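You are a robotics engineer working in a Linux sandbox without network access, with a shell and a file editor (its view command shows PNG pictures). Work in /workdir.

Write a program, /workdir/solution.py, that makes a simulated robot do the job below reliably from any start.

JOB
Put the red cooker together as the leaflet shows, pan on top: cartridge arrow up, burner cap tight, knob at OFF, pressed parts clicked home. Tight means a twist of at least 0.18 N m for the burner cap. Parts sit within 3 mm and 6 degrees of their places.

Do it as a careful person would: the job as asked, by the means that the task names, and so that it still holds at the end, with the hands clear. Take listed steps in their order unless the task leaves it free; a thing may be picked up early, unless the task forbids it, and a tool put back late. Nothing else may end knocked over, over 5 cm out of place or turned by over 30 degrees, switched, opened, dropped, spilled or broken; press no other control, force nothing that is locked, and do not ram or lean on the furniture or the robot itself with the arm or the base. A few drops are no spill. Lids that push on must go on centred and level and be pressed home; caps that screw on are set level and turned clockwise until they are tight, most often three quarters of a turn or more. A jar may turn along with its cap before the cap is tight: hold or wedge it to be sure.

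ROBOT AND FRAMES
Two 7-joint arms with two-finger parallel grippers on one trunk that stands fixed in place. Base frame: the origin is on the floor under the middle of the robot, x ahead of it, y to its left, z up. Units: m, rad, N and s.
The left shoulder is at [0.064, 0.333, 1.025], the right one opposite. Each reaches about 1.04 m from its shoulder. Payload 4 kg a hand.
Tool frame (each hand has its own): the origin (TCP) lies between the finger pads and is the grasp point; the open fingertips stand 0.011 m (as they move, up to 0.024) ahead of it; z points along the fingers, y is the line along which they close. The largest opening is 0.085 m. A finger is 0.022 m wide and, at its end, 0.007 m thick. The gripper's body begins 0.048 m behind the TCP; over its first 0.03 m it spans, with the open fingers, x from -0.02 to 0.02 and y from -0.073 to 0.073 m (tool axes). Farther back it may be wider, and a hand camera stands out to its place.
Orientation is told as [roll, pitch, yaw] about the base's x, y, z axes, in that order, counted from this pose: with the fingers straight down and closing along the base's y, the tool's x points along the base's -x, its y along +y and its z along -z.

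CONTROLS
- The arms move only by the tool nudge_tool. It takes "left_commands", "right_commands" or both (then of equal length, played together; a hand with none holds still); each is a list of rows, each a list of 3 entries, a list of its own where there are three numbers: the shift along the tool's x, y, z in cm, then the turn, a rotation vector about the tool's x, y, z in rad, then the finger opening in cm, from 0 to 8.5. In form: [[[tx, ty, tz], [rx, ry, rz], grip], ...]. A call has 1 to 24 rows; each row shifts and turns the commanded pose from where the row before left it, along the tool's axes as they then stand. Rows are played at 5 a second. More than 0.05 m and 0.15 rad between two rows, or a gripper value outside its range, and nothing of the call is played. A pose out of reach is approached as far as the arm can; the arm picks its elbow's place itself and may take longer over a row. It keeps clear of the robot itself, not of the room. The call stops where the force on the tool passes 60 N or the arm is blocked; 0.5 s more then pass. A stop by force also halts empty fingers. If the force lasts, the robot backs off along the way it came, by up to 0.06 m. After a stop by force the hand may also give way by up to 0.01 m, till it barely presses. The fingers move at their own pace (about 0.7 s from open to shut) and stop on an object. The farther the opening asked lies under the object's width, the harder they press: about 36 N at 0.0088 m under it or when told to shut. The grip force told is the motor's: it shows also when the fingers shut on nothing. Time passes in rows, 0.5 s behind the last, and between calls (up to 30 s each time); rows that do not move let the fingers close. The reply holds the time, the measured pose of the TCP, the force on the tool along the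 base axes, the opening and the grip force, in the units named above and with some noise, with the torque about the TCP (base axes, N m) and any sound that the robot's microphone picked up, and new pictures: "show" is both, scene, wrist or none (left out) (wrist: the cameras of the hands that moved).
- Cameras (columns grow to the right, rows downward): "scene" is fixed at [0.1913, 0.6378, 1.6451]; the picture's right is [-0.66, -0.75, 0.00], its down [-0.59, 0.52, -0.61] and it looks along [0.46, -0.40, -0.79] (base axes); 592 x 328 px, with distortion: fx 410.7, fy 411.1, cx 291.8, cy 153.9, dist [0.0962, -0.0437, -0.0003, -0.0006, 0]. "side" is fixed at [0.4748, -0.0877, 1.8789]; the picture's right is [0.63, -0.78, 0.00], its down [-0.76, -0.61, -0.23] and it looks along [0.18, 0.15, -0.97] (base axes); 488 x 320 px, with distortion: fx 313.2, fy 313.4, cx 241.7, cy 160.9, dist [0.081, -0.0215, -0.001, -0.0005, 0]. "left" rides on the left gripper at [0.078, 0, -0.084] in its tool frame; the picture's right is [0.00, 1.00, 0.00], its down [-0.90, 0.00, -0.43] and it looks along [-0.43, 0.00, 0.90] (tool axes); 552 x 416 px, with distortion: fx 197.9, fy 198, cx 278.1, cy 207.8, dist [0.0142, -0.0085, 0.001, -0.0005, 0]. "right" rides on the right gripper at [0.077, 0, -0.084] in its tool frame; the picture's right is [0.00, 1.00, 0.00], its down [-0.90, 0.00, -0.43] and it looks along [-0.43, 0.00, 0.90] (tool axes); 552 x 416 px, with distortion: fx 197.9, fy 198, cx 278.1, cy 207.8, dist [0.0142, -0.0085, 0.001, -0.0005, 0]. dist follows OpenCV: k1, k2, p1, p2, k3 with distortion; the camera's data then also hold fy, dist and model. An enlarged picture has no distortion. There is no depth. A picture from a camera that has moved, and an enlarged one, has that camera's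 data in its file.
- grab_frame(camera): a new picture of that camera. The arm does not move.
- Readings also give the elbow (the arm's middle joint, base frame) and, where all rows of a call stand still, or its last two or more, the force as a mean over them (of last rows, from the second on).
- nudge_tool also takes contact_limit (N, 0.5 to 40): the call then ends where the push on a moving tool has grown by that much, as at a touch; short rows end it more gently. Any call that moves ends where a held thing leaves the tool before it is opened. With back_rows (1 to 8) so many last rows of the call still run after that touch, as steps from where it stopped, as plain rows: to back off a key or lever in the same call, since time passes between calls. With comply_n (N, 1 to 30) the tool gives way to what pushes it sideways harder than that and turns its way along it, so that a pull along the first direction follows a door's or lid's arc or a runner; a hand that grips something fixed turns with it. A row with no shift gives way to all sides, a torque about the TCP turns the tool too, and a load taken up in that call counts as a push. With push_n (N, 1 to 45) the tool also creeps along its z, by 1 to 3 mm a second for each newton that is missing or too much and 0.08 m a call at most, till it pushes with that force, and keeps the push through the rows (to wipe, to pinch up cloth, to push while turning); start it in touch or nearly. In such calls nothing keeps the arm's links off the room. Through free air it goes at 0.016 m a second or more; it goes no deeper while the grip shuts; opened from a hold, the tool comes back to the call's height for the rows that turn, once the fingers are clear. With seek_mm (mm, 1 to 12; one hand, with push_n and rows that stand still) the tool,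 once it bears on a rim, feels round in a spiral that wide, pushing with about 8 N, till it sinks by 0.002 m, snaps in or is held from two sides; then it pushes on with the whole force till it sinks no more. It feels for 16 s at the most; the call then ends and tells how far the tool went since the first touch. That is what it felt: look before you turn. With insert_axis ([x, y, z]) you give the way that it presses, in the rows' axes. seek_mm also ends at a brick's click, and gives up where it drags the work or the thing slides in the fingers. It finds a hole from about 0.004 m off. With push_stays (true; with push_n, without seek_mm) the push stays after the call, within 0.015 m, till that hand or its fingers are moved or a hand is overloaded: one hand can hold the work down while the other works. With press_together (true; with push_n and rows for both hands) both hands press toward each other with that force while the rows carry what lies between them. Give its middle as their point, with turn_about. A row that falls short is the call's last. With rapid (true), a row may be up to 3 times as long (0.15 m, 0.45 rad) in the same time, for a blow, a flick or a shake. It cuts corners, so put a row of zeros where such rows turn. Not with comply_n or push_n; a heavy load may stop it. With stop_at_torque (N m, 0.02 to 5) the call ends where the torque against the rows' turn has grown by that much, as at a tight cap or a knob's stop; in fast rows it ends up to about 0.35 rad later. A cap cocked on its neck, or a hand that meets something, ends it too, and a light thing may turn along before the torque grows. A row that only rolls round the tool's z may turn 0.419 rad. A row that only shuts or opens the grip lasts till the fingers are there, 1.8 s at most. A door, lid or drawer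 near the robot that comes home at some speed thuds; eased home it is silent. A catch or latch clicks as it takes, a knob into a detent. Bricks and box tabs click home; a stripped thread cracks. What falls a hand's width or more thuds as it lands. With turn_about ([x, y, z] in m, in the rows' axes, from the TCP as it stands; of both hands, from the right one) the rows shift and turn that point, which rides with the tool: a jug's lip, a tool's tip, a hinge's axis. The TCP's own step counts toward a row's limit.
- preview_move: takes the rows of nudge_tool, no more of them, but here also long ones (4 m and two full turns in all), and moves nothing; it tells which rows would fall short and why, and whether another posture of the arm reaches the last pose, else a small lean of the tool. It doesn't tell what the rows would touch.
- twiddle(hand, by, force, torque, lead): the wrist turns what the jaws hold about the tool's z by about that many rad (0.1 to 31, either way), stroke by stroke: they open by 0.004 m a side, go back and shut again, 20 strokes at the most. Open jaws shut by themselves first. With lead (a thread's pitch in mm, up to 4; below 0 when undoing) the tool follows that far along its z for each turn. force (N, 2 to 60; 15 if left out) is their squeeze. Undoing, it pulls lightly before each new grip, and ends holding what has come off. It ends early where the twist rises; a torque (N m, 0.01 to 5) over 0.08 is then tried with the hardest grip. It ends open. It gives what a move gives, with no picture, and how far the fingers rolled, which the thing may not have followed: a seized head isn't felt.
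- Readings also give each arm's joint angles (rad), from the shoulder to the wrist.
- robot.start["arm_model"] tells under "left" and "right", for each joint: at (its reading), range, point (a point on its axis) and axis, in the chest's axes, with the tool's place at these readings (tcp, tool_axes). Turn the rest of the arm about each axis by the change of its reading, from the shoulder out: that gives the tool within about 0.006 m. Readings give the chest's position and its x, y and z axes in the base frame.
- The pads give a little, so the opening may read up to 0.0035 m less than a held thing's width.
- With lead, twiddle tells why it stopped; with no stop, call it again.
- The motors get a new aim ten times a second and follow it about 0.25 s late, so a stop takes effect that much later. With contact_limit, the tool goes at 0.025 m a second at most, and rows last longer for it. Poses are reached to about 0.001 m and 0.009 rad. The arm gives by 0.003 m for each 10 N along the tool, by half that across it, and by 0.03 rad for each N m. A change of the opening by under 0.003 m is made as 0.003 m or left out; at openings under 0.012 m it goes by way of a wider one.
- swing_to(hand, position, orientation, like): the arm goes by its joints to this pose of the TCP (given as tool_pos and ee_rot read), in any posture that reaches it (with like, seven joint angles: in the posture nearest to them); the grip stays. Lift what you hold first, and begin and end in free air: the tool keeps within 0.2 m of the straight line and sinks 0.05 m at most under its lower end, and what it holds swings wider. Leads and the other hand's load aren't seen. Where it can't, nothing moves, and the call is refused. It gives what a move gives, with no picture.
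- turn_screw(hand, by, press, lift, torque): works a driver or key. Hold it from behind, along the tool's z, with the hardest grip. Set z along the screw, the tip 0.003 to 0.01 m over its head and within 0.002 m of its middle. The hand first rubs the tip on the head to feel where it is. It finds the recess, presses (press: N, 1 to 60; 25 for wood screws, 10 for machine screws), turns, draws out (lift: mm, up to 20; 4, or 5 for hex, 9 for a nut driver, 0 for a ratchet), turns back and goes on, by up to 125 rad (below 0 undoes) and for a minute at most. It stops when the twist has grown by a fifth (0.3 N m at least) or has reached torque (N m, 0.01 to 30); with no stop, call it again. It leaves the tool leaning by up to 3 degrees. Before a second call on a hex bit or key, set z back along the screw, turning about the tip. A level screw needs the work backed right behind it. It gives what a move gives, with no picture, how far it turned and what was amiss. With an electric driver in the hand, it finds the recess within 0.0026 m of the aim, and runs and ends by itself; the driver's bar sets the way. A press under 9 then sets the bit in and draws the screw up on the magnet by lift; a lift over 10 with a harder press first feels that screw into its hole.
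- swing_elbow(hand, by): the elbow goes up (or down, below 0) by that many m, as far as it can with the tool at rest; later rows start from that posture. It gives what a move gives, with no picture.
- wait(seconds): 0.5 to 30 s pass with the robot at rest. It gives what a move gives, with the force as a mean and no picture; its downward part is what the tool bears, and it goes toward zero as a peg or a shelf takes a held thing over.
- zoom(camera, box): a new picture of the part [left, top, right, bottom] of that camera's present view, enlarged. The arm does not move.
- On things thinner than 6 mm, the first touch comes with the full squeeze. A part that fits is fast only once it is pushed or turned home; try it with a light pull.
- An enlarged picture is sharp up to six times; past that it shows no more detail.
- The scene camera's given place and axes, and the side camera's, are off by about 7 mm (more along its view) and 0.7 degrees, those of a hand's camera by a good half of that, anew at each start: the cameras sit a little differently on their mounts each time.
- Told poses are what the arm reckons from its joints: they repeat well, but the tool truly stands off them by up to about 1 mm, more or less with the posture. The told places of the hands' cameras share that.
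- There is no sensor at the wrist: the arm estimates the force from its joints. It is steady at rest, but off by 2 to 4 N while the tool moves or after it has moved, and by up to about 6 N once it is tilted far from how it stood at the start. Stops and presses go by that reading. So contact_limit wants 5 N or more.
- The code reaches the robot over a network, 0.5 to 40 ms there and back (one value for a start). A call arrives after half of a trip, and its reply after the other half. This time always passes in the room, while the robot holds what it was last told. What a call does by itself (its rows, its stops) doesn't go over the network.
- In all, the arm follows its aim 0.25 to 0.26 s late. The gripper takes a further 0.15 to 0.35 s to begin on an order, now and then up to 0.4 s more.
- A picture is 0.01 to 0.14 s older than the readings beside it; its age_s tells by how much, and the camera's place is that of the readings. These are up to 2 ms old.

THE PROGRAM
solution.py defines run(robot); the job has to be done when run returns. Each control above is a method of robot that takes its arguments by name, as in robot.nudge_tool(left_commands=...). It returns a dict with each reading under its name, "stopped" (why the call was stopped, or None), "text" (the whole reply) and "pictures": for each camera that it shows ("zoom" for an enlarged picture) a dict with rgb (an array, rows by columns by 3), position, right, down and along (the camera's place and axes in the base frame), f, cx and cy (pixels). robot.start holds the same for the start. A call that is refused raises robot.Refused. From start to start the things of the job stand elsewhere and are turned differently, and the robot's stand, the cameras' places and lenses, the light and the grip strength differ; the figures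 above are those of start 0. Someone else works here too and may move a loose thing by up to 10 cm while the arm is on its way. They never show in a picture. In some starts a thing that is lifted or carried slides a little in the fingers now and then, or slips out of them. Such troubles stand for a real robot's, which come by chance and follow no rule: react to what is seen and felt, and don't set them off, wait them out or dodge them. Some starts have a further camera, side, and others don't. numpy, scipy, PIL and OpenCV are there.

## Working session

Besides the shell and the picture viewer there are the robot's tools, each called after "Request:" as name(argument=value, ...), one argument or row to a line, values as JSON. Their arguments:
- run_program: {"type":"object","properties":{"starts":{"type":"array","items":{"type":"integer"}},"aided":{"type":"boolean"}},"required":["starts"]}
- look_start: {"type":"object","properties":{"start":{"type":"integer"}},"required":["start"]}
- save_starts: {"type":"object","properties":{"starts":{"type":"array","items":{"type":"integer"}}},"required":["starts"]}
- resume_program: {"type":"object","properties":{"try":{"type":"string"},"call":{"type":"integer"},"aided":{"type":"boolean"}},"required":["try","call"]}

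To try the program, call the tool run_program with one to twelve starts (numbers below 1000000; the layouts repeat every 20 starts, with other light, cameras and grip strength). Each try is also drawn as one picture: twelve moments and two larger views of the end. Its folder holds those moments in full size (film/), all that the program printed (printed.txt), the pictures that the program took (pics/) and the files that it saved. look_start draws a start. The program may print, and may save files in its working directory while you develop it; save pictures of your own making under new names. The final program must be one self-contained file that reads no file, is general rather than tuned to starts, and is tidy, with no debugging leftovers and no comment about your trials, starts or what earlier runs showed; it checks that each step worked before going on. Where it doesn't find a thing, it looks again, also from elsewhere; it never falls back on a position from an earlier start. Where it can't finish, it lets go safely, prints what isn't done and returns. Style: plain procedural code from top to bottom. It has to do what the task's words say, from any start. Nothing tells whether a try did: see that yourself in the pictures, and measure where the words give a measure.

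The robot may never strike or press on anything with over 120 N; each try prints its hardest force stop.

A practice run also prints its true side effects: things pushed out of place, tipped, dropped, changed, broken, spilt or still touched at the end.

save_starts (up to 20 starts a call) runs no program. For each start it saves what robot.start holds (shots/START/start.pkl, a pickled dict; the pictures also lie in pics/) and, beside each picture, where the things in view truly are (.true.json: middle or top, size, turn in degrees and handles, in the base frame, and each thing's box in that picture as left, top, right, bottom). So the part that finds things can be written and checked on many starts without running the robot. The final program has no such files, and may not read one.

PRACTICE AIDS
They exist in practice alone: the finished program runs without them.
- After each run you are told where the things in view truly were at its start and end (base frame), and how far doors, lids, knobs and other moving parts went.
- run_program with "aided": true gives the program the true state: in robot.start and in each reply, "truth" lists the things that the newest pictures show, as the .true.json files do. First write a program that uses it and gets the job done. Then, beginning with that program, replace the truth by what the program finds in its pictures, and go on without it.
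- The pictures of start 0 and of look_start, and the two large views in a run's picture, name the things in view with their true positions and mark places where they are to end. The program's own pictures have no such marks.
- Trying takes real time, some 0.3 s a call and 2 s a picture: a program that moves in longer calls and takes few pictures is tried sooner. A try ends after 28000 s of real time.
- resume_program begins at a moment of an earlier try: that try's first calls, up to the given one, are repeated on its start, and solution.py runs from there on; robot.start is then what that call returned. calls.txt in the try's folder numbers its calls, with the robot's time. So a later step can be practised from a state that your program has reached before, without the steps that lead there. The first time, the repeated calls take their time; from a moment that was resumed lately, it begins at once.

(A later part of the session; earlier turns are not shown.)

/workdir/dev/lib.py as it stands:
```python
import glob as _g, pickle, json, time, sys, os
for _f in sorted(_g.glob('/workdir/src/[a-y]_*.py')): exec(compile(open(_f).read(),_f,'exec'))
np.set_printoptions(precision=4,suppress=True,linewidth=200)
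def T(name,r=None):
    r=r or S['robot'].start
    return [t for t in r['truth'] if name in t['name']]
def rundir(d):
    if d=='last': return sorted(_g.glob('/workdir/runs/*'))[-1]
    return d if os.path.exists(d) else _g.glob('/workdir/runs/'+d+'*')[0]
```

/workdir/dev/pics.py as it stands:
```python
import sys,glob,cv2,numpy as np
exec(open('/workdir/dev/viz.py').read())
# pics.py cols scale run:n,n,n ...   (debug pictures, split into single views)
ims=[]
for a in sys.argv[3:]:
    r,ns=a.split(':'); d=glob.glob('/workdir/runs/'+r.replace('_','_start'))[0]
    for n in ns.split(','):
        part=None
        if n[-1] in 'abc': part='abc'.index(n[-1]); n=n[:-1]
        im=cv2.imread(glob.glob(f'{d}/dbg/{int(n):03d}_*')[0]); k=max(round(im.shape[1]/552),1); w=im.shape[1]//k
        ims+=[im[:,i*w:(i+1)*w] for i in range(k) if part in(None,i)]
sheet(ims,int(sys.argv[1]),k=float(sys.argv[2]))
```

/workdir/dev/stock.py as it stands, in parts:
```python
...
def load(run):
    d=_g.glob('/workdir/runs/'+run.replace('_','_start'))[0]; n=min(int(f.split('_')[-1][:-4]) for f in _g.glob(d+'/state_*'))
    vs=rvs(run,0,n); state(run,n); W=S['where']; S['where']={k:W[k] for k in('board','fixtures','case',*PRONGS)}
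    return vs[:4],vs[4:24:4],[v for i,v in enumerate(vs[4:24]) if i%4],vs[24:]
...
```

```bash
cd /workdir; for s in 247 255; do echo "== $s"; awk '/^#####/{h=$2" "$3" "substr($0,index($0,"{"),60)} /^left_tool_pos/{p=$0} /^left_joint/{ if ($0!=last) print h, "|", substr($0,19), substr(p,15); last=$0}' runs/027_start$s/replies.txt | head -24 | cut -c1-200; done; python3 - <<'E'
import pickle
s=pickle.load(open('/workdir/shots/7/start.pkl','rb')); print(s['arm_model']['left']['range'], s['left_joint angles'])
E
```

```text
== 247
1 swing_to {'hand': 'left', 'position': [0.45, 0.55, 1.08], 'orientatio |  [-0.543, 0.326, -0.037, 1.356, 0.012, 1.457, 0.506]  [0.4499, 0.5503, 1.0794]
2 swing_to {'hand': 'right', 'position': [0.45, -0.5, 1.08], 'orientati |  [-0.541, 0.326, -0.037, 1.356, 0.012, 1.457, 0.506]  [0.45, 0.55, 1.0794]
12 nudge_tool {'right_commands': 8}  |  [-0.541, 0.325, -0.037, 1.353, 0.012, 1.459, 0.506]  [0.4499, 0.5501, 1.0806]
17 nudge_tool {'right_commands': 15}  |  [-0.541, 0.326, -0.037, 1.353, 0.012, 1.459, 0.506]  [0.45, 0.55, 1.0805]
18 nudge_tool {'left_commands': 17}  |  [0.356, 0.36, -0.258, 1.428, 0.305, 1.105, -0.691]  [0.5468, 0.1013, 1.0629]
23 nudge_tool {'left_commands': 9}  |  [-0.101, 0.202, -0.183, 1.634, 0.082, 0.972, -0.108]  [0.5472, 0.3126, 1.0639]
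28 nudge_tool {'left_commands': 8}  |  [-0.522, 0.302, -0.079, 1.508, -0.143, 1.028, 0.506]  [0.5481, 0.5221, 1.0611]
33 nudge_tool {'left_commands': 17}  |  [0.255, 0.768, -0.047, 1.019, -0.129, 1.107, -0.632]  [0.6959, 0.0997, 0.964]
35 nudge_tool {'left_commands': 17}  |  [0.403, 0.744, -0.318, 1.107, 0.38, 1.054, 0.686]  [0.6446, 0.0041, 0.9652]
37 nudge_tool {'left_commands': 24}  |  [0.417, 0.675, 0.211, 1.232, -0.325, 1.059, -1.613]  [0.642, 0.0998, 0.9522]
38 nudge_tool {'left_commands': 6}  |  [0.426, 0.689, 0.332, 1.236, -0.456, 1.119, -2.1]  [0.6407, 0.12, 0.9494]
40 nudge_tool {'left_commands': 20}  |  [-0.436, 0.323, 0.113, 1.358, -0.037, 1.461, 0.552]  [0.4501, 0.5492, 1.0803]
41 nudge_tool {'right_commands': 20}  |  [-0.436, 0.321, 0.115, 1.358, -0.035, 1.461, 0.55]  [0.4492, 0.55, 1.0807]
50 nudge_tool {'left_commands': 15}  |  [0.164, 0.796, 0.14, 1.278, -0.112, 1.073, -0.534]  [0.6347, 0.2766, 0.8591]
52 nudge_tool {'left_commands': 16}  |  [0.148, 0.691, 0.37, 1.599, -0.627, 0.881, -1.56]  [0.6035, 0.3012, 0.853]
54 nudge_tool {'left_commands': 8}  |  [0.309, 0.848, 0.382, 1.351, -0.335, 1.018, -1.417]  [0.6237, 0.2691, 0.822]
55 nudge_tool {'left_commands': 1}  |  [0.309, 0.848, 0.384, 1.351, -0.335, 1.018, -1.419]  [0.6237, 0.2691, 0.8224]
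57 nudge_tool {'left_commands': 5}  |  [0.304, 0.887, 0.367, 1.386, -0.354, 0.932, -1.4]  [0.624, 0.2689, 0.7901]
58 nudge_tool {'left_commands': 4, 'contact_limit': 8}  |  [0.305, 0.909, 0.367, 1.384, -0.356, 0.918, -1.403]  [0.6241, 0.2685, 0.7784]
60 nudge_tool {'left_commands': 8, 'contact_limit': 14}  |  [0.312, 0.864, 0.38, 1.367, -0.34, 0.979, -1.415]  [0.6245, 0.2688, 0.8088]
62 nudge_tool {'left_commands': 24}  |  [-0.209, 0.881, -0.396, 1.37, 0.367, 0.967, 1.194]  [0.6226, 0.328, 0.8079]
63 nudge_tool {'left_commands': 6}  |  [-0.311, 0.913, -0.55, 1.37, 0.508, 1.0, 1.747]  [0.6215, 0.3403, 0.8076]
65 nudge_tool {'left_commands': 4}  |  [-0.304, 0.949, -0.536, 1.375, 0.525, 0.963, 1.745]  [0.6235, 0.3414, 0.7857]
66 nudge_tool {'left_commands': 2}  |  [-0.311, 0.948, -0.539, 1.386, 0.524, 0.949, 1.745]  [0.6226, 0.3409, 0.785]
== 255
1 swing_to {'hand': 'left', 'position': [0.45, 0.55, 1.08], 'orientatio |  [-0.513, 0.328, 0.003, 1.349, 0.0, 1.466, 0.517]  [0.4496, 0.5499, 1.0799]
12 nudge_tool {'right_commands': 8}  |  [-0.513, 0.328, 0.003, 1.351, 0.0, 1.466, 0.517]  [0.4496, 0.5498, 1.0801]
17 nudge_tool {'right_commands': 15}  |  [-0.513, 0.328, 0.003, 1.349, 0.0, 1.466, 0.517]  [0.4498, 0.5499, 1.0799]
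18 nudge_tool {'left_commands': 17}  |  [0.375, 0.346, -0.232, 1.449, 0.304, 1.082, -0.689]  [0.5461, 0.1022, 1.0643]
23 nudge_tool {'left_commands': 9}  |  [-0.08, 0.195, -0.154, 1.642, 0.07, 0.967, -0.094]  [0.5458, 0.313, 1.0644]
28 nudge_tool {'left_commands': 8}  |  [-0.534, 0.295, -0.091, 1.511, -0.134, 1.03, 0.504]  [0.5451, 0.5225, 1.0636]
33 nudge_tool {'left_commands': 15}  |  [0.148, 0.728, -0.063, 1.093, -0.148, 1.079, -0.532]  [0.6978, 0.1583, 0.9664]
35 nudge_tool {'left_commands': 17}  |  [0.274, 0.681, -0.354, 1.225, 0.37, 1.0, 0.757]  [0.6459, 0.0642, 0.9676]
37 nudge_tool {'left_commands': 24}  |  [0.325, 0.646, 0.223, 1.285, -0.351, 1.063, -1.494]  [0.6428, 0.1577, 0.9529]
38 nudge_tool {'left_commands': 6}  |  [0.342, 0.665, 0.349, 1.276, -0.471, 1.129, -1.99]  [0.6423, 0.1771, 0.9511]
40 nudge_tool {'left_commands': 20}  |  [-0.442, 0.326, 0.11, 1.351, -0.037, 1.463, 0.555]  [0.4513, 0.5504, 1.0803]
41 nudge_tool {'right_commands': 22}  |  [-0.442, 0.326, 0.11, 1.351, -0.037, 1.463, 0.553]  [0.4515, 0.5501, 1.0804]
43 nudge_tool {'right_commands': 14}  |  [-0.442, 0.326, 0.11, 1.353, -0.037, 1.463, 0.553]  [0.4514, 0.5501, 1.0803]
45 nudge_tool {'right_commands': 21}  |  [-0.44, 0.326, 0.11, 1.351, -0.037, 1.463, 0.553]  [0.4516, 0.55, 1.0803]
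49 nudge_tool {'left_commands': 15}  |  [0.045, 0.873, -0.065, 1.114, 0.051, 1.147, 0.417]  [0.6705, 0.2807, 0.8597]
51 nudge_tool {'left_commands': 19}  |  [0.023, 0.874, 0.29, 1.18, -0.501, 1.204, -1.197]  [0.6567, 0.3217, 0.8552]
53 nudge_tool {'left_commands': 22}  |  [-0.546, 0.831, -0.602, 1.827, -0.103, 0.145, 0.953]  [0.6482, 0.2935, 0.8229]
56 nudge_tool {'left_commands': 5}  |  [-0.546, 0.902, -0.599, 1.836, -0.084, 0.084, 0.969]  [0.6459, 0.2935, 0.7905]
57 nudge_tool {'left_commands': 2}  |  [-0.539, 0.901, -0.593, 1.841, -0.084, 0.072, 0.969]  [0.6469, 0.2924, 0.7904]
58 nudge_tool {'left_commands': 2}  |  [-0.545, 0.902, -0.597, 1.831, -0.086, 0.087, 0.967]  [0.6475, 0.2932, 0.7908]
59 nudge_tool {'left_commands': 5, 'contact_limit': 8}  |  [-0.532, 0.925, -0.586, 1.843, -0.08, 0.042, 0.969]  [0.6472, 0.2921, 0.7785]
61 nudge_tool {'left_commands': 8, 'contact_limit': 14}  |  [-0.539, 0.857, -0.597, 1.84, -0.093, 0.106, 0.946]  [0.6468, 0.2929, 0.8092]
63 nudge_tool {'left_commands': 24}  |  [-0.586, 0.7, -0.742, 1.915, -1.225, 0.194, -0.26]  [0.6415, 0.2028, 0.9299]
64 nudge_tool {'left_commands': 11}  |  [-0.379, 0.85, -0.482, 1.998, -2.154, 0.459, -0.094]  [0.6394, 0.1684, 0.8503]
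[[-3.05433, 3.05433], [-2.19911, 2.19911], [-3.05433, 3.05433], [0.03491, 2.53073], [-3.05433, 3.05433], [-2.04204, 2.04204], [-3.05433, 3.05433]] [0.031, 0.141, -0.344, 1.485, 0.047, 1.522, 2.766]
```

```bash
cd /workdir; cat > dev/jt <<'E'
#!/bin/bash
# jt run_start hand from to
awk -v a=$3 -v b=$4 -v H=$2 '/^#####/{n=$2; h=$2" "$3} $0~"^"H"_tool_pos"{p=substr($0,index($0,"["))} $0~"^"H"_ee_rot"{r=substr($0,index($0,"["))} $0~"^"H"_joint "{j=substr($0,index($0,"["))} $0~"^"H"_elbow"{ if (n>=a && n<=b && j!=last) print h, j, p, r, "el", substr($0,index($0,"[")); last=j}' /workdir/runs/${1/_/_start}/replies.txt | sed 's/nudge_tool//; s/,//g'
E
chmod +x dev/jt; dev/jt 027_247 left 66 103; echo; dev/jt 027_255 left 64 90; python3 - <<'E'
import glob,re
for d in sorted(glob.glob('/workdir/runs/02[5-7]*')):
    t=open(d+'/replies.txt').read(); out=[]
    for h in('left','right'):
        J=[eval(x) for x in re.findall(h+r'_joint angles: (\[.*?\])',t)]
        out.append('%s j6min %.2f |j5|max %.2f |j3|max %.2f |j7|max %.2f'%(h,min(j[5] for j in J[3:]),max(abs(j[4]) for j in J[3:]),max(abs(j[2]) for j in J[3:]),max(abs(j[6]) for j in J[3:])))
    print(d[-12:],*out)
E
```

```text
66  [-0.311 0.948 -0.539 1.386 0.524 0.949 1.745] [0.6226 0.3409 0.785] [-0.007 0.009 1.047] el [0.382 0.4399 1.273]
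67  [-0.298 0.944 -0.531 1.386 0.532 0.948 1.735] [0.6234 0.3401 0.7848] [-0.003 -0.003 1.047] el [0.382 0.436 1.274]
68  [-0.297 0.955 -0.527 1.388 0.536 0.937 1.731] [0.6236 0.3399 0.7788] [-0.003 -0.003 1.047] el [0.385 0.436 1.2709]
70  [-0.311 0.89 -0.557 1.361 0.501 1.026 1.758] [0.6229 0.3404 0.8238] [-0.003 -0.003 1.047] el [0.367 0.4348 1.292]
71  [-0.311 0.89 -0.557 1.36 0.501 1.026 1.758] [0.6229 0.3402 0.8239] [-0.003 -0.003 1.047] el [0.367 0.4348 1.292]
72  [-0.309 0.84 -0.583 1.346 0.468 1.089 1.763] [0.6186 0.3284 0.858] [-0.009 0.009 1.047] el [0.3542 0.4312 1.3079]
74  [-0.033 1.107 -0.058 0.67 0.059 1.628 -0.002] [0.6634 0.3425 0.8506] [-0.007 -0.261 3.14] el [0.436 0.348 1.2128]
76  [-0.541 0.726 -0.398 1.927 -1.052 0.211 -0.869] [0.618 0.3476 0.8271] [0.281 -0.55 -1.058] el [0.2952 0.4781 1.341]
77  [-1.049 1.157 -1.145 2.063 -1.018 -0.353 -0.974] [0.6082 0.349 0.8222] [-0.002 -0.789 -0.522] el [0.2429 0.6672 1.1989]
78  [-1.045 1.159 -1.145 2.063 -1.016 -0.354 -0.976] [0.6088 0.3485 0.8221] [-0.002 -0.789 -0.524] el [0.2442 0.666 1.1992]
80  [-1.047 1.274 -1.145 2.063 -0.899 -0.421 -1.002] [0.6085 0.3483 0.7887] [-0.002 -0.791 -0.524] el [0.2531 0.6811 1.1539]
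81  [-1.04 1.269 -1.147 2.063 -0.904 -0.436 -1.012] [0.6096 0.3486 0.7889] [0.003 -0.782 -0.518] el [0.2549 0.6789 1.1559]
82  [-1.042 1.262 -1.138 2.059 -0.913 -0.415 -0.998] [0.609 0.3496 0.7888] [0.004 -0.782 -0.527] el [0.2541 0.6789 1.1591]
83  [-1.045 1.307 -1.14 2.058 -0.867 -0.436 -1.007] [0.6097 0.3489 0.7774] [-0.002 -0.789 -0.524] el [0.255 0.6851 1.1399]
85  [-1.049 1.216 -1.154 2.063 -0.97 -0.391 -0.979] [0.6092 0.3485 0.8074] [0.0 -0.789 -0.524] el [0.2482 0.6751 1.1771]
87  [-0.04 1.201 -1.316 1.014 -2.019 -1.559 1.293] [0.6369 0.1014 0.8769] [0.003 -0.003 -2.218] el [0.4487 0.3559 1.1829]
88  [0.335 1.162 -0.939 1.288 -1.56 -1.623 0.871] [0.6388 0.0833 0.8525] [0.009 0.778 -2.341] el [0.425 0.2111 1.1971]
92  [0.342 1.178 -0.925 1.292 -1.548 -1.616 0.848] [0.6383 0.0824 0.8418] [0.011 0.787 -2.337] el [0.4268 0.207 1.1901]
93  [0.342 1.178 -0.93 1.286 -1.555 -1.614 0.857] [0.6382 0.0808 0.8422] [0.008 0.778 -2.339] el [0.4271 0.2077 1.1901]
94  [0.337 1.173 -0.929 1.3 -1.548 -1.609 0.848] [0.6386 0.0824 0.843] [0.017 0.782 -2.337] el [0.4271 0.2101 1.1919]
95  [0.335 1.201 -0.935 1.302 -1.525 -1.611 0.831] [0.6384 0.0822 0.8298] [0.017 0.782 -2.337] el [0.431 0.209 1.1819]
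96  [0.347 1.203 -0.92 1.297 -1.527 -1.613 0.819] [0.6382 0.0823 0.8282] [0.019 0.794 -2.327] el [0.4299 0.205 1.1811]
97  [0.34 1.201 -0.925 1.3 -1.529 -1.606 0.829] [0.6388 0.0815 0.8281] [0.017 0.785 -2.337] el [0.431 0.2071 1.1821]
98  [0.335 1.127 -0.942 1.288 -1.574 -1.634 0.89] [0.6387 0.0827 0.8734] [0.017 0.785 -2.337] el [0.4201 0.2131 1.2098]
99  [0.335 1.127 -0.942 1.288 -1.574 -1.635 0.89] [0.6387 0.0827 0.8731] [0.016 0.785 -2.339] el [0.4201 0.2131 1.2098]
100  [0.005 1.173 -1.3 0.85 -2.042 -1.644 1.279] [0.6574 0.1082 0.9123] [-0.002 0.002 -2.098] el [0.445 0.338 1.1939]
103  [-0.15 1.297 -1.707 1.368 -1.587 -1.618 3.063] [0.6291 0.0918 0.9097] [-0.216 0.155 1.969] el [0.457 0.4031 1.145]

64  [-0.379 0.85 -0.482 1.998 -2.154 0.459 -0.094] [0.6394 0.1684 0.8503] [0.003 -0.951 -0.803] el [0.3501 0.452 1.3041]
68  [-0.377 0.876 -0.476 2.0 -2.185 0.473 -0.049] [0.6386 0.1689 0.8399] [0.002 -0.951 -0.801] el [0.3559 0.4541 1.296]
69  [-0.36 0.902 -0.443 2.004 -2.208 0.513 -0.012] [0.6384 0.1691 0.8277] [0.005 -0.956 -0.806] el [0.3651 0.4511 1.2881]
70  [-0.358 0.909 -0.435 2.002 -2.199 0.531 -0.014] [0.6388 0.1693 0.8261] [0.005 -0.965 -0.808] el [0.3669 0.451 1.2851]
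71  [-0.346 0.904 -0.426 2.005 -2.218 0.527 -0.01] [0.6389 0.1689 0.8252] [0.005 -0.957 -0.801] el [0.3671 0.447 1.287]
72  [-0.4 0.808 -0.511 2.002 -2.121 0.431 -0.15] [0.6392 0.1686 0.8708] [0.007 -0.957 -0.803] el [0.3362 0.4531 1.3181]
74  [-0.414 1.023 -1.253 1.356 -2.257 -1.176 0.272] [0.6314 0.186 0.9071] [-0.01 -0.255 -1.056] el [0.382 0.4821 1.2489]
77  [-0.094 1.185 -1.375 0.902 -1.979 -1.667 2.356] [0.665 0.1575 0.9141] [-0.012 0.005 3.14] el [0.4451 0.3768 1.1891]
80  [-0.096 1.185 -1.375 0.902 -1.979 -1.667 2.354] [0.6652 0.1578 0.9145] [-0.012 0.007 3.142] el [0.4451 0.3768 1.1891]
81  [-0.785 1.25 -1.449 1.121 -1.902 -1.595 2.82] [0.6345 0.52 0.8709] [-0.007 0.012 3.142] el [0.3331 0.618 1.164]
83  [-1.035 1.175 -1.309 1.257 -2.236 -1.309 0.946] [0.5964 0.5523 0.865] [0.0 -0.253 -1.051] el [0.2479 0.667 1.1931]
85  [-0.81 1.307 -1.421 1.196 -1.88 -1.55 2.878] [0.6188 0.5176 0.8246] [0.003 -0.019 3.045] el [0.3311 0.63 1.1409]
88  [-0.826 1.36 -1.414 1.237 -1.829 -1.501 2.852] [0.6185 0.5183 0.7922] [0.003 -0.007 3.045] el [0.3301 0.638 1.119]
89  [-0.817 1.358 -1.408 1.227 -1.829 -1.506 2.85] [0.6198 0.5185 0.7926] [0.0 -0.012 3.052] el [0.333 0.636 1.1198]
90  [-0.817 1.36 -1.41 1.229 -1.829 -1.504 2.855] [0.6194 0.5178 0.7919] [0.0 -0.012 3.044] el [0.333 0.6359 1.1191]
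025_start220 left j6min 0.53 |j5|max 2.17 |j3|max 0.71 |j7|max 2.46 right j6min 0.75 |j5|max 1.08 |j3|max 0.85 |j7|max 2.17
025_start222 left j6min 0.73 |j5|max 0.78 |j3|max 0.81 |j7|max 2.33 right j6min 0.60 |j5|max 0.68 |j3|max 0.93 |j7|max 2.06
025_start223 left j6min 0.53 |j5|max 1.33 |j3|max 0.91 |j7|max 2.05 right j6min 0.69 |j5|max 0.78 |j3|max 0.68 |j7|max 2.19
025_start226 left j6min -0.50 |j5|max 1.61 |j3|max 1.69 |j7|max 2.74 right j6min 0.54 |j5|max 0.65 |j3|max 0.75 |j7|max 2.04
025_start227 left j6min 0.46 |j5|max 1.88 |j3|max 1.17 |j7|max 2.65 right j6min 0.57 |j5|max 1.43 |j3|max 0.77 |j7|max 2.63
025_start229 left j6min 0.67 |j5|max 2.41 |j3|max 1.51 |j7|max 2.69 right j6min 0.74 |j5|max 0.59 |j3|max 0.60 |j7|max 2.03
025_start232 left j6min 0.68 |j5|max 1.55 |j3|max 1.04 |j7|max 2.23 right j6min 0.55 |j5|max 1.06 |j3|max 0.64 |j7|max 2.07
025_start234 left j6min 0.59 |j5|max 2.01 |j3|max 0.89 |j7|max 2.18 right j6min 0.36 |j5|max 1.08 |j3|max 0.79 |j7|max 2.03
026_start240 left j6min 0.52 |j5|max 0.61 |j3|max 0.61 |j7|max 2.14 right j6min 0.80 |j5|max 1.26 |j3|max 0.90 |j7|max 2.09
026_start241 left j6min 0.78 |j5|max 0.68 |j3|max 0.89 |j7|max 2.12 right j6min 0.68 |j5|max 1.78 |j3|max 1.56 |j7|max 2.80
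026_start242 left j6min 0.72 |j5|max 0.67 |j3|max 0.77 |j7|max 2.16 right j6min 0.53 |j5|max 0.77 |j3|max 1.15 |j7|max 2.21
026_start244 left j6min 0.31 |j5|max 1.10 |j3|max 0.72 |j7|max 2.21 right j6min 0.79 |j5|max 0.80 |j3|max 0.84 |j7|max 2.00
026_start245 left j6min -0.38 |j5|max 1.06 |j3|max 1.04 |j7|max 2.16 right j6min 0.69 |j5|max 0.83 |j3|max 0.64 |j7|max 2.36
026_start248 left j6min 0.45 |j5|max 1.16 |j3|max 1.35 |j7|max 2.52 right j6min 0.72 |j5|max 0.68 |j3|max 0.65 |j7|max 2.08
026_start249 left j6min 0.66 |j5|max 0.81 |j3|max 0.98 |j7|max 2.16 right j6min 0.68 |j5|max 0.91 |j3|max 0.79 |j7|max 2.20
026_start250 left j6min 0.39 |j5|max 2.20 |j3|max 0.92 |j7|max 2.12 right j6min 0.73 |j5|max 0.81 |j3|max 0.64 |j7|max 2.02
027_start243 left j6min 0.54 |j5|max 0.80 |j3|max 0.92 |j7|max 2.15 right j6min 0.68 |j5|max 0.70 |j3|max 0.67 |j7|max 2.18
027_start246 left j6min 0.67 |j5|max 0.74 |j3|max 0.72 |j7|max 2.09 right j6min 0.57 |j5|max 0.79 |j3|max 0.68 |j7|max 2.25
027_start247 left j6min -2.05 |j5|max 2.33 |j3|max 2.13 |j7|max 3.07 right j6min 0.46 |j5|max 1.24 |j3|max 0.66 |j7|max 2.64
027_start251 left j6min 0.48 |j5|max 1.91 |j3|max 0.75 |j7|max 2.14 right j6min 0.73 |j5|max 0.58 |j3|max 0.69 |j7|max 2.20
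027_start252 left j6min 0.49 |j5|max 1.75 |j3|max 0.91 |j7|max 2.24 right j6min 0.70 |j5|max 1.20 |j3|max 0.65 |j7|max 2.02
027_start253 left j6min 0.53 |j5|max 0.76 |j3|max 0.58 |j7|max 2.08 right j6min 0.57 |j5|max 0.99 |j3|max 0.80 |j7|max 2.68
027_start254 left j6min 0.47 |j5|max 1.07 |j3|max 0.57 |j7|max 2.17 right j6min 0.44 |j5|max 1.16 |j3|max 0.71 |j7|max 2.02
027_start255 left j6min -2.05 |j5|max 2.27 |j3|max 2.18 |j7|max 3.07 right j6min 0.72 |j5|max 0.69 |j3|max 0.75 |j7|max 2.03
```

```bash
cd /workdir; grep -n "lever" runs/027_start243/log.txt | grep -v "^.*spot" | cut -c1-190 | head -30; cat src/d_shape.py | sed -n 1,129p
```

```text
185: 454 best lever 500.6 315.2 749.0 81.4 -86.7 31.3 |case -185.4 239.8 -2.5 81.5 -86.7 31.3 0.58 0.45 0s pic 67
186: 454 PLAN lever None 5s
187: 454 RAKE lever ('left', 'cost 3.0', '510.6 304.2 766.2 180.0 13.0 0.1', '510.5 334.2 766.2 180.0 13.0 0.1') 2s
190: 470 best lever 510.1 345.9 748.1 -54.4 -87.6 145.4 |case -175.9 270.5 -3.4 -54.4 -87.6 145.4 0.68 0.55 1s pic 68
191: 470 PLAN lever None 5s
192: 470 RAKE lever ('left', 'cost 3.7', '506.8 333.9 764.0 180.0 0.0 0.1', '506.8 363.9 764.0 180.0 0.0 0.1') 0s
195: 486 best lever 510.5 376.0 748.9 88.5 3.3 1.1 |case -175.5 300.6 -2.6 88.5 3.4 1.1 0.61 0.48 1s pic 69
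196: 486 PLAN lever None 5s
197: 486 RAKE lever ('left', 'cost 3.7', '507.3 364.0 764.8 180.0 0.0 0.1', '507.2 394.0 764.8 180.0 0.0 0.1') 0s
200: 500 best lever 510.4 406.1 748.6 16.4 -87.3 73.8 |case -175.6 330.7 -2.9 16.4 -87.3 73.8 0.64 0.51 0s pic 70
201: 500 PLAN lever None 4s
202: 500 RAKE lever ('left', 'cost 3.7', '507.0 394.1 764.5 180.0 0.0 0.1', '506.9 424.1 764.5 180.0 0.0 0.1') 0s
205: 516 best lever 510.3 437.5 748.9 43.3 -87.9 47.4 |case -175.8 362.1 -2.7 43.4 -87.9 47.4 0.64 0.52 1s pic 71
206: 516 PLAN lever None 8s
207: 516 RAKE lever ('left', 'cost 3.6', '506.9 425.5 764.7 180.0 0.0 0.1', '506.9 455.5 764.7 180.0 0.0 0.1') 0s
210: 530 best lever 510.2 467.3 748.7 -57.2 -88.3 148.0 |case -175.8 391.9 -2.8 -57.2 -88.3 148.0 0.64 0.52 0s pic 72
211: 530 PLAN lever None 5s
212: 530 RAKE lever ('left', 'cost 3.6', '506.9 455.3 764.6 180.0 0.0 0.1', '506.9 485.3 764.6 180.0 0.0 0.1') 0s
215: 545 best lever 510.0 497.5 748.4 -64.1 -84.9 154.8 |case -176.1 422.1 -3.1 -64.1 -84.9 154.8 0.68 0.56 0s pic 73
216: 545 PLAN lever None 5s
217: 545 RAKE lever ('left', 'cost 3.5', '506.7 485.5 764.3 180.0 0.0 0.1', '506.6 515.5 764.3 180.0 0.0 0.1') 0s
220: 561 best lever 509.8 527.8 748.7 -71.5 -84.7 162.1 |case -176.3 452.5 -2.8 -71.5 -84.7 162.1 0.67 0.54 1s pic 74
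221: 561 PLAN lever None 5s
222: 561 RAKE lever ('left', 'cost 3.5', '506.4 515.9 764.6 180.0 0.0 0.1', '506.3 545.9 764.6 180.0 0.0 0.1') 0s
225: 577 best lever 509.5 557.0 748.5 -38.7 -86.1 129.3 |case -176.6 481.6 -3.0 -38.7 -86.1 129.3 0.72 0.57 0s pic 75
226: 577 PLAN lever ('left', 'rest 590.1 446.9 760.7 90.0 -90.0 0.0', 'cost 17.0', 'tilt 135', 'w 18/34/34', 'lean 48') 4s
228: 583   took lever True w 16.3 t=1112
230: 585   hold lever True w 16.3 shift [ 0.  -0.  -0.5] turn [ 0.  -1.1  0.1] 0.54 0.54 pic 76
231: 587   hold lever True w 16.3 shift [ 0.1  0.  -0.2] turn [-0.  -0.1  0. ] 0.43 0.43 pic 77
233: 597 best lever 589.2 448.4 759.9 -54.7 -85.5 144.1 |case -96.9 373.1 8.4 -54.7 -85.5 144.1 0.50 0.42 0s pic 78


# ---------------------------------------------------------------- shapes (mm)
# A shape is a list of pieces: convex solids, edge lines, cones whose outline shows, and spots of known colour.

def solid(corners):
    return [("solid", np.array(corners, float), None)]


def line(*points):
    return [("line", np.array(points, float), None)]


def loop(*points):
    return line(*points, points[0])


def circle(radius, z, sides=48):
    angles = np.arange(sides) * 2 * np.pi / sides
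    return np.c_[radius * np.cos(angles), radius * np.sin(angles), np.full(sides, z)]


def rings(*profile):
    return [piece for radius, z in profile for piece in loop(*circle(radius, z))]


def outline(*profile):
    return [("cone", np.array([[0, 0, z0], [0, 0, z1]], float), (r0, r1))
            for (r0, z0), (r1, z1) in zip(profile, profile[1:])]


def painted(colour, lines):
    return [("paint", points, colour) for _, points, _ in lines]


def turned(*profile):
    return solid(np.vstack([circle(radius, z, 16) for radius, z in profile]))


def block(xs, ys, zs):
    return solid(list(itertools.product(xs, ys, zs)))


def oblong(xs, ys, z):
    return loop((xs[0], ys[0], z), (xs[1], ys[0], z), (xs[1], ys[1], z), (xs[0], ys[1], z))


def sheet_metal(points, half):
    return solid([(x, y, z) for x, z in points for y in (-half, half)])


def placed(shape, pose):
    return [(kind, carry(pose, points * MM) / MM, extra) for kind, points, extra in shape]


def at(shape, position=(0, 0, 0), rotation=(0, 0, 0)):
    return placed(shape, frame(np.array(position) * MM, turn(np.array(rotation) * DEG)))


def round_about(shape, count, first=0):
    return [piece for k in range(count) for piece in at(shape, rotation=(0, 0, first + 360 * k / count))]


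def surface_points(corners, spacing):
    hull, found = ConvexHull(corners), [corners]
    for a, b, c in corners[hull.simplices]:
        steps = int(max(np.linalg.norm(b - a), np.linalg.norm(c - a), np.linalg.norm(c - b)) / spacing) + 1
        u, v = np.mgrid[0:steps + 1, 0:steps + 1].reshape(2, -1, 1) / steps
        found.append((a + u * (b - a) + v * (c - a))[(u + v <= 1 + 1e-9)[:, 0]])
    found = np.vstack(found)
    return found[np.unique(np.round(found / spacing * 1.5), axis=0, return_index=True)[1]]


def model(shape, spacing):
    """Turn a shape into what fitting and clearance checks need, in metres."""
    solids = [data * MM for kind, data, _ in shape if kind == "solid"]
    planes = [np.unique(np.round(ConvexHull(corners).equations, 6), axis=0) for corners in solids]
    corners = np.vstack(solids)
    middle = (corners.min(0) + corners.max(0)) / 2
    made = {"planes": np.vstack(planes), "first": np.cumsum([0] + [len(p) for p in planes[:-1]]), "solids": solids,
            "corners": corners, "middle": middle, "radius": np.linalg.norm(corners - middle, axis=1).max(), "cones": [],
            "points": np.zeros((0, 3)), "tangents": np.zeros((0, 3)), "spots": np.zeros((0, 3)), "colours": np.zeros(0, int)}
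    for kind, data, extra in shape:
        run = np.r_[0, np.cumsum(np.linalg.norm(np.diff(data, axis=0), axis=1))]
        count = max(int(run[-1] / spacing / (2 if kind == "paint" else 1)), 12 if len(data) > 12 else 2)
        shares = (np.arange(count) + 0.5) / count
        points = np.array([np.interp(shares * run[-1], run, column) for column in data.T]).T * MM
        if kind == "cone":
            made["cones"].append((data * MM, np.array(extra) * MM, shares[:, None]))
        elif kind == "line":
            tangents = unit(np.diff(data, axis=0))[np.searchsorted(run, shares * run[-1]) - 1]
            made.update(points=np.r_[made["points"], points], tangents=np.r_[made["tangents"], tangents])
        elif kind == "paint":
            made.update(spots=np.r_[made["spots"], points], colours=np.r_[made["colours"], [extra] * count])
    return made


def cloud(shape):
    if "cloud" not in shape:
        remote = [np.linalg.norm(corners, axis=1).min() > shape.get("fine within", 1) for corners in shape["solids"]]
        shape["cloud"] = np.vstack([surface_points(corners, (12 if coarse else 4) * MM) for corners, coarse in zip(shape["solids"], remote)])
    return shape["cloud"]


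def finger_tip(width):
    """How far the finger tips stand ahead of the TCP at an opening."""
    return np.sqrt(0.05715 ** 2 - (width / 2 - 0.0062) ** 2) - 0.0333


@functools.lru_cache(maxsize=None)
def hand_model(millimetres, whole):
    """The fingers and palm at an opening; the whole hand has its wrist and camera too."""
    half, tip = millimetres / 2 + 0.2, finger_tip(millimetres * MM) / MM
    knuckle = (63 + half * 0.25, -62 - half * 0.65)
    finger = (solid([(x * side, y, tip - back) for x, back in ((8.5, 0), (11, 2.5), (11, 37.5))
                     for side in (-1, 1) for y in (half, half + 6.5)])
              + block((-7.5, 7.5), (half + 6.5, half + 13.5), (tip - 43, tip - 6))
              + solid([(x, y, z) for x in (-14, 14) for y, z in
                       ((half + 2, tip - 43), (half + 14, tip - 38), (half + 31, tip - 43), (half + 33, tip - 52), knuckle, (50, -85), (30, -75))])
              + solid([(x, y, z) for x in (-19, 19) for y, z in
                       ((half + 1, tip - 56), (half + 8, tip - 60), (20, -72), (6, -60))]))
    palm = block((-20, 20), (-38, 38), (-100, -60)) + block((-15, 15), (-22, 22), (-60, -48))
    body = (turned((39, -98), (39, -240), (50, -360)) + block((-56, -30), (-19, 19), (-121, -79))
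            + block((35, 84), (-46, 46), (-163, -139))
            + solid([(x, y, z) for x, z in ((63, -93), (90, -80), (101, -103), (74, -116)) for y in (-22, 22)]))
    marks = [piece for y in (1, -1) for piece in
             line(*[(11, y * (half + out), tip - back) for out, back in ((1.5, 4), (1.5, 37.45), (6.5, 37.45), (6.5, 4))])
             + line((8, y * half, tip), (-8, y * half, tip)) + line((-11, y * half, tip - 4), (-11, y * half, tip - 35))]
    return {**model(round_about(finger, 2) + palm + (body if whole else marks), 1.5), "fine within": 0.06}
```

```bash
cd /workdir; cat src/h_find.py; cat dev/world.py
```

```text
# ---------------------------------------------------------------- finding things

def yaws(count, span=360):
    return [turn(EZ * k * span * DEG / count) for k in range(count)]


def leaning(degrees, turns, count=8):
    return [turn(heading(k * 2 * np.pi / count) * degrees * DEG) @ axes for k in range(count) for axes in turns]


def lying(count, rolls=1):
    return [yaw @ turn(EY * -np.pi / 2) @ roll for yaw in yaws(count) for roll in yaws(rolls)]


UPRIGHT, UPSIDE_DOWN = [np.eye(3)], [turn(EX * np.pi)]
ON_EITHER_FACE = [yaw @ turn(EX * side * np.pi / 2) for side in (-1, 1) for yaw in yaws(36)]
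# For each kind: its main colour, the step of the search (mm), and the ways it may rest.
SEARCH = {"case": (RED, 8, yaws(60)), "plate": (DARK, 7, yaws(15, 90)), "hood": (RED, 6, yaws(36)),
          "cartridge": (ORANGE, 6, lying(30, 6) + yaws(4)), "pan": ([DARK, LIGHT], 7, UPRIGHT + leaning(18, UPRIGHT) + leaning(36, UPRIGHT, 20)),
          "prong": ([DARK, LIGHT], 3, yaws(36) + ON_EITHER_FACE),
          "drum": (LIGHT, 3, UPRIGHT + leaning(22, UPRIGHT) + lying(18)[:9]),
          "cap": (GOLD, 3, UPRIGHT + leaning(22, UPRIGHT)),
          "knob": (DARK, 3, yaws(18) + leaning(30, yaws(12)) + lying(18, 8)),
          "lever": (BLUE, 2.5, lying(18) + UPRIGHT + UPSIDE_DOWN + leaning(60, UPRIGHT) + leaning(120, UPRIGHT)),
          "pin": (LIGHT, 2.5, lying(24) + UPRIGHT)}
PRONGS = [f"prong {k + 1}" for k in range(4)]


def kind_of(thing):
    return thing.split()[0]


def shape_of(thing):
    return S["cooker"] if thing == "case" else MODELS[kind_of(thing)]


def body_of(thing):
    """What a search goes by: of the pan only the bowl, as its handle is looked for afterwards."""
    return MODELS["bowl"] if thing == "pan" else shape_of(thing)


def middle_of(thing):
    return carry(S["where"][thing], shape_of(thing)["middle"])


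def others_than(*things):
    return [(shape_of(name), pose) for name, pose in S["where"].items() if name not in (*things, "board")]


def ground(points, margin=0):
    """Height of the board or the table under each point."""
    board = S["where"]["board"]
    beside = (abs(carry(inverse(board), points)[..., :2]) - margin > [0.165, 0.46]).any(-1)
    return board[2, 3] - BOARD_THICKNESS * MM * beside


def support(points, thing):
    """Height of the highest broad thing under each point."""
    height = ground(points)
    for name in {"case", "plate", "hood"} & set(S["where"]) - {thing}:
        surface = carry(S["where"][name], cloud(shape_of(name)))
        _, near = cKDTree(surface[:, :2]).query(points[:, :2], 16, distance_upper_bound=3 * MM)
        height = np.maximum(height, np.r_[surface[:, 2], 0][near].max(1))
    return height


def taken(points, thing):
    """Which points lie within the outlines of the other known things, seen from above."""
    inside = np.zeros(len(points), bool)
    for name in set(S["where"]) - {thing, "board", "fixtures", "pan"}:
        sides = ConvexHull(carry(S["where"][name], shape_of(name)["corners"])[:, :2]).equations
        inside |= (points[:, :2] @ sides[:, :2].T + sides[:, 2] < 0).all(1)
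    return inside


def resting(shape, axes):
    """The pose with these axes that rests on the origin."""
    return frame(-np.r_[(axes @ shape["middle"])[:2], (shape["corners"] @ axes[2]).min()], axes)


def guesses(thing, view, centre, half, on_top):
    """The likeliest rough poses of a thing within `half` of `centre`, on top of other things or not, with their scores."""
    shape, (colour, step, rests) = body_of(thing), SEARCH[kind_of(thing)]
    places = centre + grid(*[np.arange(-reach, reach, step * MM) for reach in half], [0])
    places = places[in_sight(view, shape, places, ())]
    if len(places) == 0:
        return []
    places[:, 2] = support(places, thing)
    middles = places + EZ * min(abs(shape["corners"] - shape["middle"]).max(0).min(), 0.03)
    size = view["f"] * shape["radius"] / np.linalg.norm(middles.mean(0) - camera_pose(view)[:3, 3])
    share = cv2.blur(colours(view)[np.ravel(colour)].max(0), (int(1.4 * size) | 1,) * 2)
    likely = look_up(share[None], 0, project(view, middles)) > (0.02 if kind_of(thing) == "prong" else 0.06)
    places = places[likely & np.isin(taken(places, thing), on_top)]
    for name in set(PRONGS) & set(S["where"]) - {thing} if kind_of(thing) == "prong" else ():
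        places = places[np.linalg.norm((places - middle_of(name))[:, :2], axis=1) > 0.015]
    if len(places) == 0:
        return []
    poses = [resting(shape, axes) for axes in rests]
    scores = scan(view, shape, poses, places, 0.7 * step * MM)
    return [(shifted(poses[k], places[scores[k].argmax()]), scores[k].max()) for k in np.argsort(-scores.max(1))[:12]]


def best_first(finds):
    return sorted(finds, key=lambda found: -found[1])


def distinct(thing, finds, most):
    """The best of the (pose, score) finds that differ from each other."""
    kept, shape = [], body_of(thing)
    for found in best_first(finds):
        apart = [np.linalg.norm(carry(found[0] - other[0], shape["corners"]), axis=1).mean() for other in kept]
        if min(apart, default=1) > 0.3 * shape["radius"]:
            kept.append(found)
    return kept[:most]


def grounded(thing, finds, leeway):
    """Those of the finds that neither sink into the table nor hang high over it."""
    corners = [carry(pose, body_of(thing)["corners"]) for pose, _ in finds]
    heights = [(points[:, 2] - ground(points, -leeway)).min() for points in corners]
    return best_first(found for found, height in zip(finds, heights) if -leeway < height < 0.13)


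def ways_round(thing, pose, views):
    """The pose and any that looks much like it; for the pan, the one in which the views show its handle best."""
    if thing == "pan":
        ways = [pose @ spin(angle * DEG) for angle in range(0, 360, 3)]
        return [ways[np.argmax(sum(scan(view, MODELS["handle"], ways, np.zeros((1, 3)), 3 * MM) for view in views))]]
    middle = shape_of(thing)["middle"]
    turns = {"pin": [EX], "lever": [EX], "knob": [EZ], "hood": [EZ], "prong": [EZ]}.get(kind_of(thing), [])
    return [pose] + [pose @ frame(middle, turn(axis * np.pi)) @ frame(-middle) for axis in turns]


def witnesses(thing, pose, view, views):
    """The view, after the two nearest others that show the thing from elsewhere."""
    shape, others = body_of(thing), others_than(thing)
    middle = carry(pose, [shape["middle"]])
    seeing = [other for other in views if np.linalg.norm(other["tool"] - view["tool"]) > 0.05 and in_sight(other, shape, middle, others)[0]]
    return sorted(seeing, key=lambda other: np.linalg.norm(middle - other["tool"][:3, 3]))[:2] + [view]


def spot_in(thing, views, centre, half, on_top=False, wider=()):
    """The best few poses that one of the views suggests and the wider ones bear out, with their likenesses."""
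    rough = [(*guess, view) for view in views for guess in guesses(thing, view, centre, half, on_top)]
    shape, others, step, finds = body_of(thing), others_than(thing), SEARCH[kind_of(thing)][1], []
    for pose, _, view in distinct(thing, rough, 8):
        pose, _ = fit(shape, pose, [view], (step, step, 3, 10, 10, 10), others, (1.5 * step, step, 2.5))
        seeing = witnesses(thing, pose, view, wider or views)
        found = fit(shape, pose, seeing, (3, 3, 6, 8, 8, 8), others, (step, 2.5, 1.5))
        if thing == "pan":
            found = fit(shape_of(thing), ways_round(thing, found[0], seeing)[0], seeing, (2,) * 6, others, (3, 1.5))
        finds.append(found)
    return distinct(thing, grounded(thing, finds, 0.03 if thing == "case" else 0.009), 4)


def best_pose(thing, views, centre, half, known):
    """The pose that agrees best with all of the views, and its likeness."""
    others, step = others_than(thing), SEARCH[kind_of(thing)][1]
    rough = [guess for view in views for guess in guesses(thing, view, centre, (half, half), (False, True))]
    slack, reaches = (6, 6, 6, 15, 15, 15), (2 * step, 1.5 * step, step, 2, 1.5)
    seeds = [known, *(pose for pose, _ in distinct(thing, rough, 6))]
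    finds = grounded(thing, [fit(body_of(thing), seed, views, slack, others, reaches) for seed in seeds], 0.005)
    ways = [way for pose, _ in finds[:1] for way in ways_round(thing, pose, views)]
    finds = [fit(shape_of(thing), way, views, slack, others, (4, 2.5, 1.5)) for way in ways]
    return max(finds, key=lambda found: found[1] + 0.02 * (np.linalg.norm(found[0] - known) < 0.5), default=(known, 0))


def board_pose(views, case):
    """The board, which the case stands on."""
    shape, shifts = MODELS["board"], grid(*[np.arange(-0.14, 0.14, 0.007)] * 2, [0])
    poses = [frame(case[:3, 3], turn(EZ * angle)) for angle in np.arange(-8, 9, 2) * DEG]
    scores = sum(scan(view, shape, poses, shifts, 6 * MM) for view in views)
    turned_by, moved_by = np.unravel_index(scores.argmax(), scores.shape)
    return fit(shape, shifted(poses[turned_by], shifts[moved_by]), views, (8, 8, 0.01, 0.01, 0.01, 2), others_than(), (12, 6, 3))
# offline worlds from the truth table, for the planner
exec(open('/workdir/dev/lib.py').read())
import re,ast,types
LAY={}
for l in open('/workdir/dev/all.txt'):
    if l.startswith('---'): cur=int(l.split()[1]); LAY[cur]=[]; continue
    m=re.match(r'\s*(.*?) (\[.*?\]) (\[.*?\]) (\S+) (\S+)',l)
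    if m: LAY[cur].append((m[1],np.array(ast.literal_eval(m[2])),float(m[4]),int(m[5])))
NM={'red cooker case':'case','cooker board':'board','square drip plate':'plate','cartridge hood':'hood','short orange cartridge':'cartridge','little custard pan':'pan','burner drum':'drum','burner cap':'cap','pointer knob':'knob','lever grip':'lever','spark pin':'pin'}
def world(k):
    st=pickle.load(open(f'/workdir/shots/{k}/start.pkl','rb'))
    begin(types.SimpleNamespace(start=st)); W=S['where']
    for n,c,yaw,tilt in LAY[k]:
        if 'case' in n: W['board']=frame([c[0],c[1]+0.005,0.752])@spin((yaw+90)*DEG)
    for n,c,yaw,tilt in LAY[k]:
        if n not in NM: continue
        th=NM[n]; sh=MODELS[th]
        if th in('case','board'): W[th]=frame([*c[:2],0.752])@spin((yaw+90)*DEG); continue
        if th in('pin','lever','cartridge') or (th=='knob' and tilt>60): R=turn(EZ*yaw*DEG)@turn(EX*-tilt*DEG)@turn(EZ*(-np.pi/2 if th=='cartridge' else 0.5))
        elif th=='hood': R=turn(EZ*(yaw+90)*DEG)
        elif th=='pan': R=turn(EX*tilt*DEG)@turn(EZ*yaw*DEG)
        elif th=='drum': R=turn(EX*-tilt*DEG)
        else: R=turn(EY*-tilt*DEG)@turn(EZ*yaw*DEG)
        W[th]=frame(c-R@sh['middle'],R)
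        pts=carry(W[th],cloud(sh)); W[th][2,3]-=min((pts[:,2]-ground(pts)).min(),0) if 'board' in W else 0
    W['fixtures']=W['board']
    for n,(x,y) in zip(PRONGS,RACK): W[n]=W['board']@frame([x*MM,y*MM,0])@spin(-np.pi/2)
ONLY=os.environ.get('ONLY')
ORDER=['pin','drum','cap','plate',*PRONGS,'cartridge','hood','lever','knob','pan']
if __name__=='__main__':
  for k in map(int,sys.argv[1:]):
    world(k); out=[]
    for th in ORDER:
        o=th+':'
        if th not in S['where']: continue
        if ONLY and th not in ONLY: S['where'][th]=seat_of(th); continue
        for n in range(4):
            t0=time.time(); p=None if lies_under_something(th) else plan(th)
            if p is None:
                r=plan_rake(th); o+='UNDER'*bool(lies_under_something(th))
                if r:
                    o+=f"rake{r['cost']:.0f}{np.round((r['last']-r['first'])[:2,3]*1e3)}({time.time()-t0:.0f}s)>"; m=middle_of(th)+(r['last']-r['first'])[:3,3]
                    R=np.array([EZ,np.cross(unit(r['last'][:3,0]*[1,1,0]),EZ),unit(r['last'][:3,0]*[1,1,0])]).T; S['where'][th]=frame(m-R@shape_of(th)['middle'],R); continue
            if p is None: o+=f'NONE({time.time()-t0:.0f}s)'; break
            o+=f"{p['hand'][0]}{'E' if abs(p['grip']['pose'][2,1])>.9 else ''}{angle_between(p['grip']['pose'][:3,2],-EZ)/DEG:.0f}"+(f"c{p['cost']:.0f}" if p['cost']>3 else '')+(f"({time.time()-t0:.0f}s)" if time.time()-t0>2 else '')+('' if p['seats'] else '>')
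            S['where'][th]=p['goal']; S['hand']=p['hand']
            if p['seats']: break
        S['where'][th]=seat_of(th); out.append(o.replace('prong ','p'))
    print(k,' '.join(out),flush=True)
```

```bash
cd /workdir; python3 dev/pics.py 2 0.8 027_243:67,68; grep -n "lever" dev/all.txt | head -20; sed -n 1,101p src/e_parts.py | grep -n -i "lever\|BOARD\|PIN" 
```

```text
6:    lever grip [0.493, 0.235, 0.749] [0.018, 0.018, 0.024] -134.0 90 [0.736, 0.761] 
22:    lever grip [0.585, 0.267, 0.761] [0.018, 0.018, 0.024] -33.0 87 [0.749, 0.773] 
38:    lever grip [0.522, 0.184, 0.752] [0.018, 0.018, 0.024] 89.0 0 [0.74, 0.764] 
54:    lever grip [0.505, 0.304, 0.749] [0.018, 0.018, 0.024] -66.0 90 [0.74, 0.758] 
70:    lever grip [0.58, 0.336, 0.761] [0.018, 0.018, 0.024] 173.0 90 [0.748, 0.773] 
86:    lever grip [0.591, 0.326, 0.761] [0.018, 0.018, 0.024] -151.0 87 [0.749, 0.773] 
102:    lever grip [0.516, 0.081, 0.749] [0.018, 0.018, 0.024] -91.0 90 [0.74, 0.758] 
118:    lever grip [0.645, 0.231, 0.761] [0.018, 0.018, 0.024] 155.0 90 [0.75, 0.771] 
134:    lever grip [0.48, 0.136, 0.748] [0.018, 0.018, 0.024] -78.0 82 [0.735, 0.762] 
150:    lever grip [0.558, 0.338, 0.761] [0.018, 0.018, 0.024] 71.0 90 [0.752, 0.77] 
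166:    lever grip [0.528, 0.292, 0.761] [0.018, 0.018, 0.024] -108.0 87 [0.749, 0.773] 
181:    lever grip [0.494, 0.209, 0.749] [0.018, 0.018, 0.024] 20.0 90 [0.738, 0.759] 
197:    lever grip [0.851, 0.303, 0.761] [0.018, 0.018, 0.024] 161.0 90 [0.75, 0.771] 
213:    lever grip [0.573, 0.252, 0.761] [0.018, 0.018, 0.024] -93.0 90 [0.748, 0.773] 
229:    lever grip [0.497, -0.008, 0.749] [0.018, 0.018, 0.024] 178.0 87 [0.737, 0.761] 
245:    lever grip [0.51, 0.035, 0.749] [0.018, 0.018, 0.024] 3.0 90 [0.738, 0.759] 
260:    lever grip [0.489, 0.338, 0.749] [0.018, 0.018, 0.024] -98.0 90 [0.736, 0.761] 
276:    lever grip [0.656, 0.294, 0.761] [0.018, 0.018, 0.024] -171.0 87 [0.749, 0.773] 
291:    lever grip [0.487, 0.204, 0.749] [0.018, 0.018, 0.024] -167.0 90 [0.738, 0.759] 
307:    lever grip [0.637, 0.318, 0.761] [0.018, 0.018, 0.024] 125.0 90 [0.748, 0.773] 
4:# A part's z runs along its axis, from its foot. The case and the board have x to their back and y to their left.
8:DECK, WELL_FLOOR, BOARD_THICKNESS = 60.8, 39.4, 12
33:BOARD = (block((-165, 165), (-460, 460), (-BOARD_THICKNESS, 0)) + oblong((-165, 165), (-460, 460), 0)
34:         + painted(WOOD, oblong((-155, 155), (-450, 450), 0)) + painted(GREEN, oblong((-180, 180), (-475, 475), -BOARD_THICKNESS)))
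40:PIN = (turned((4.8, 0), (6, 2), (6, 32), (4.1, 35)) + turned((1.2, 35), (1.2, 40))
47:LEVER = (turned((9, 0), (9, 24)) + outline((9, 0.5), (9, 23.5)) + rings((8.6, 0), (4.6, 0), (8.6, 24), (9, 14.8))
97:SHAPES = {"case": (CASE, 5), "board": (BOARD, 12), "fixtures": (FIXTURES + LEAFLET_SIDE, 5), "pin": (PIN, 1.5), "drum": (DRUM, 3),
99:          "lever": (LEVER, 1.5), "knob": (KNOB, 2), "pan": (BOWL + HANDLE, 5), "bowl": (BOWL, 5), "handle": (HANDLE, 3)}
```

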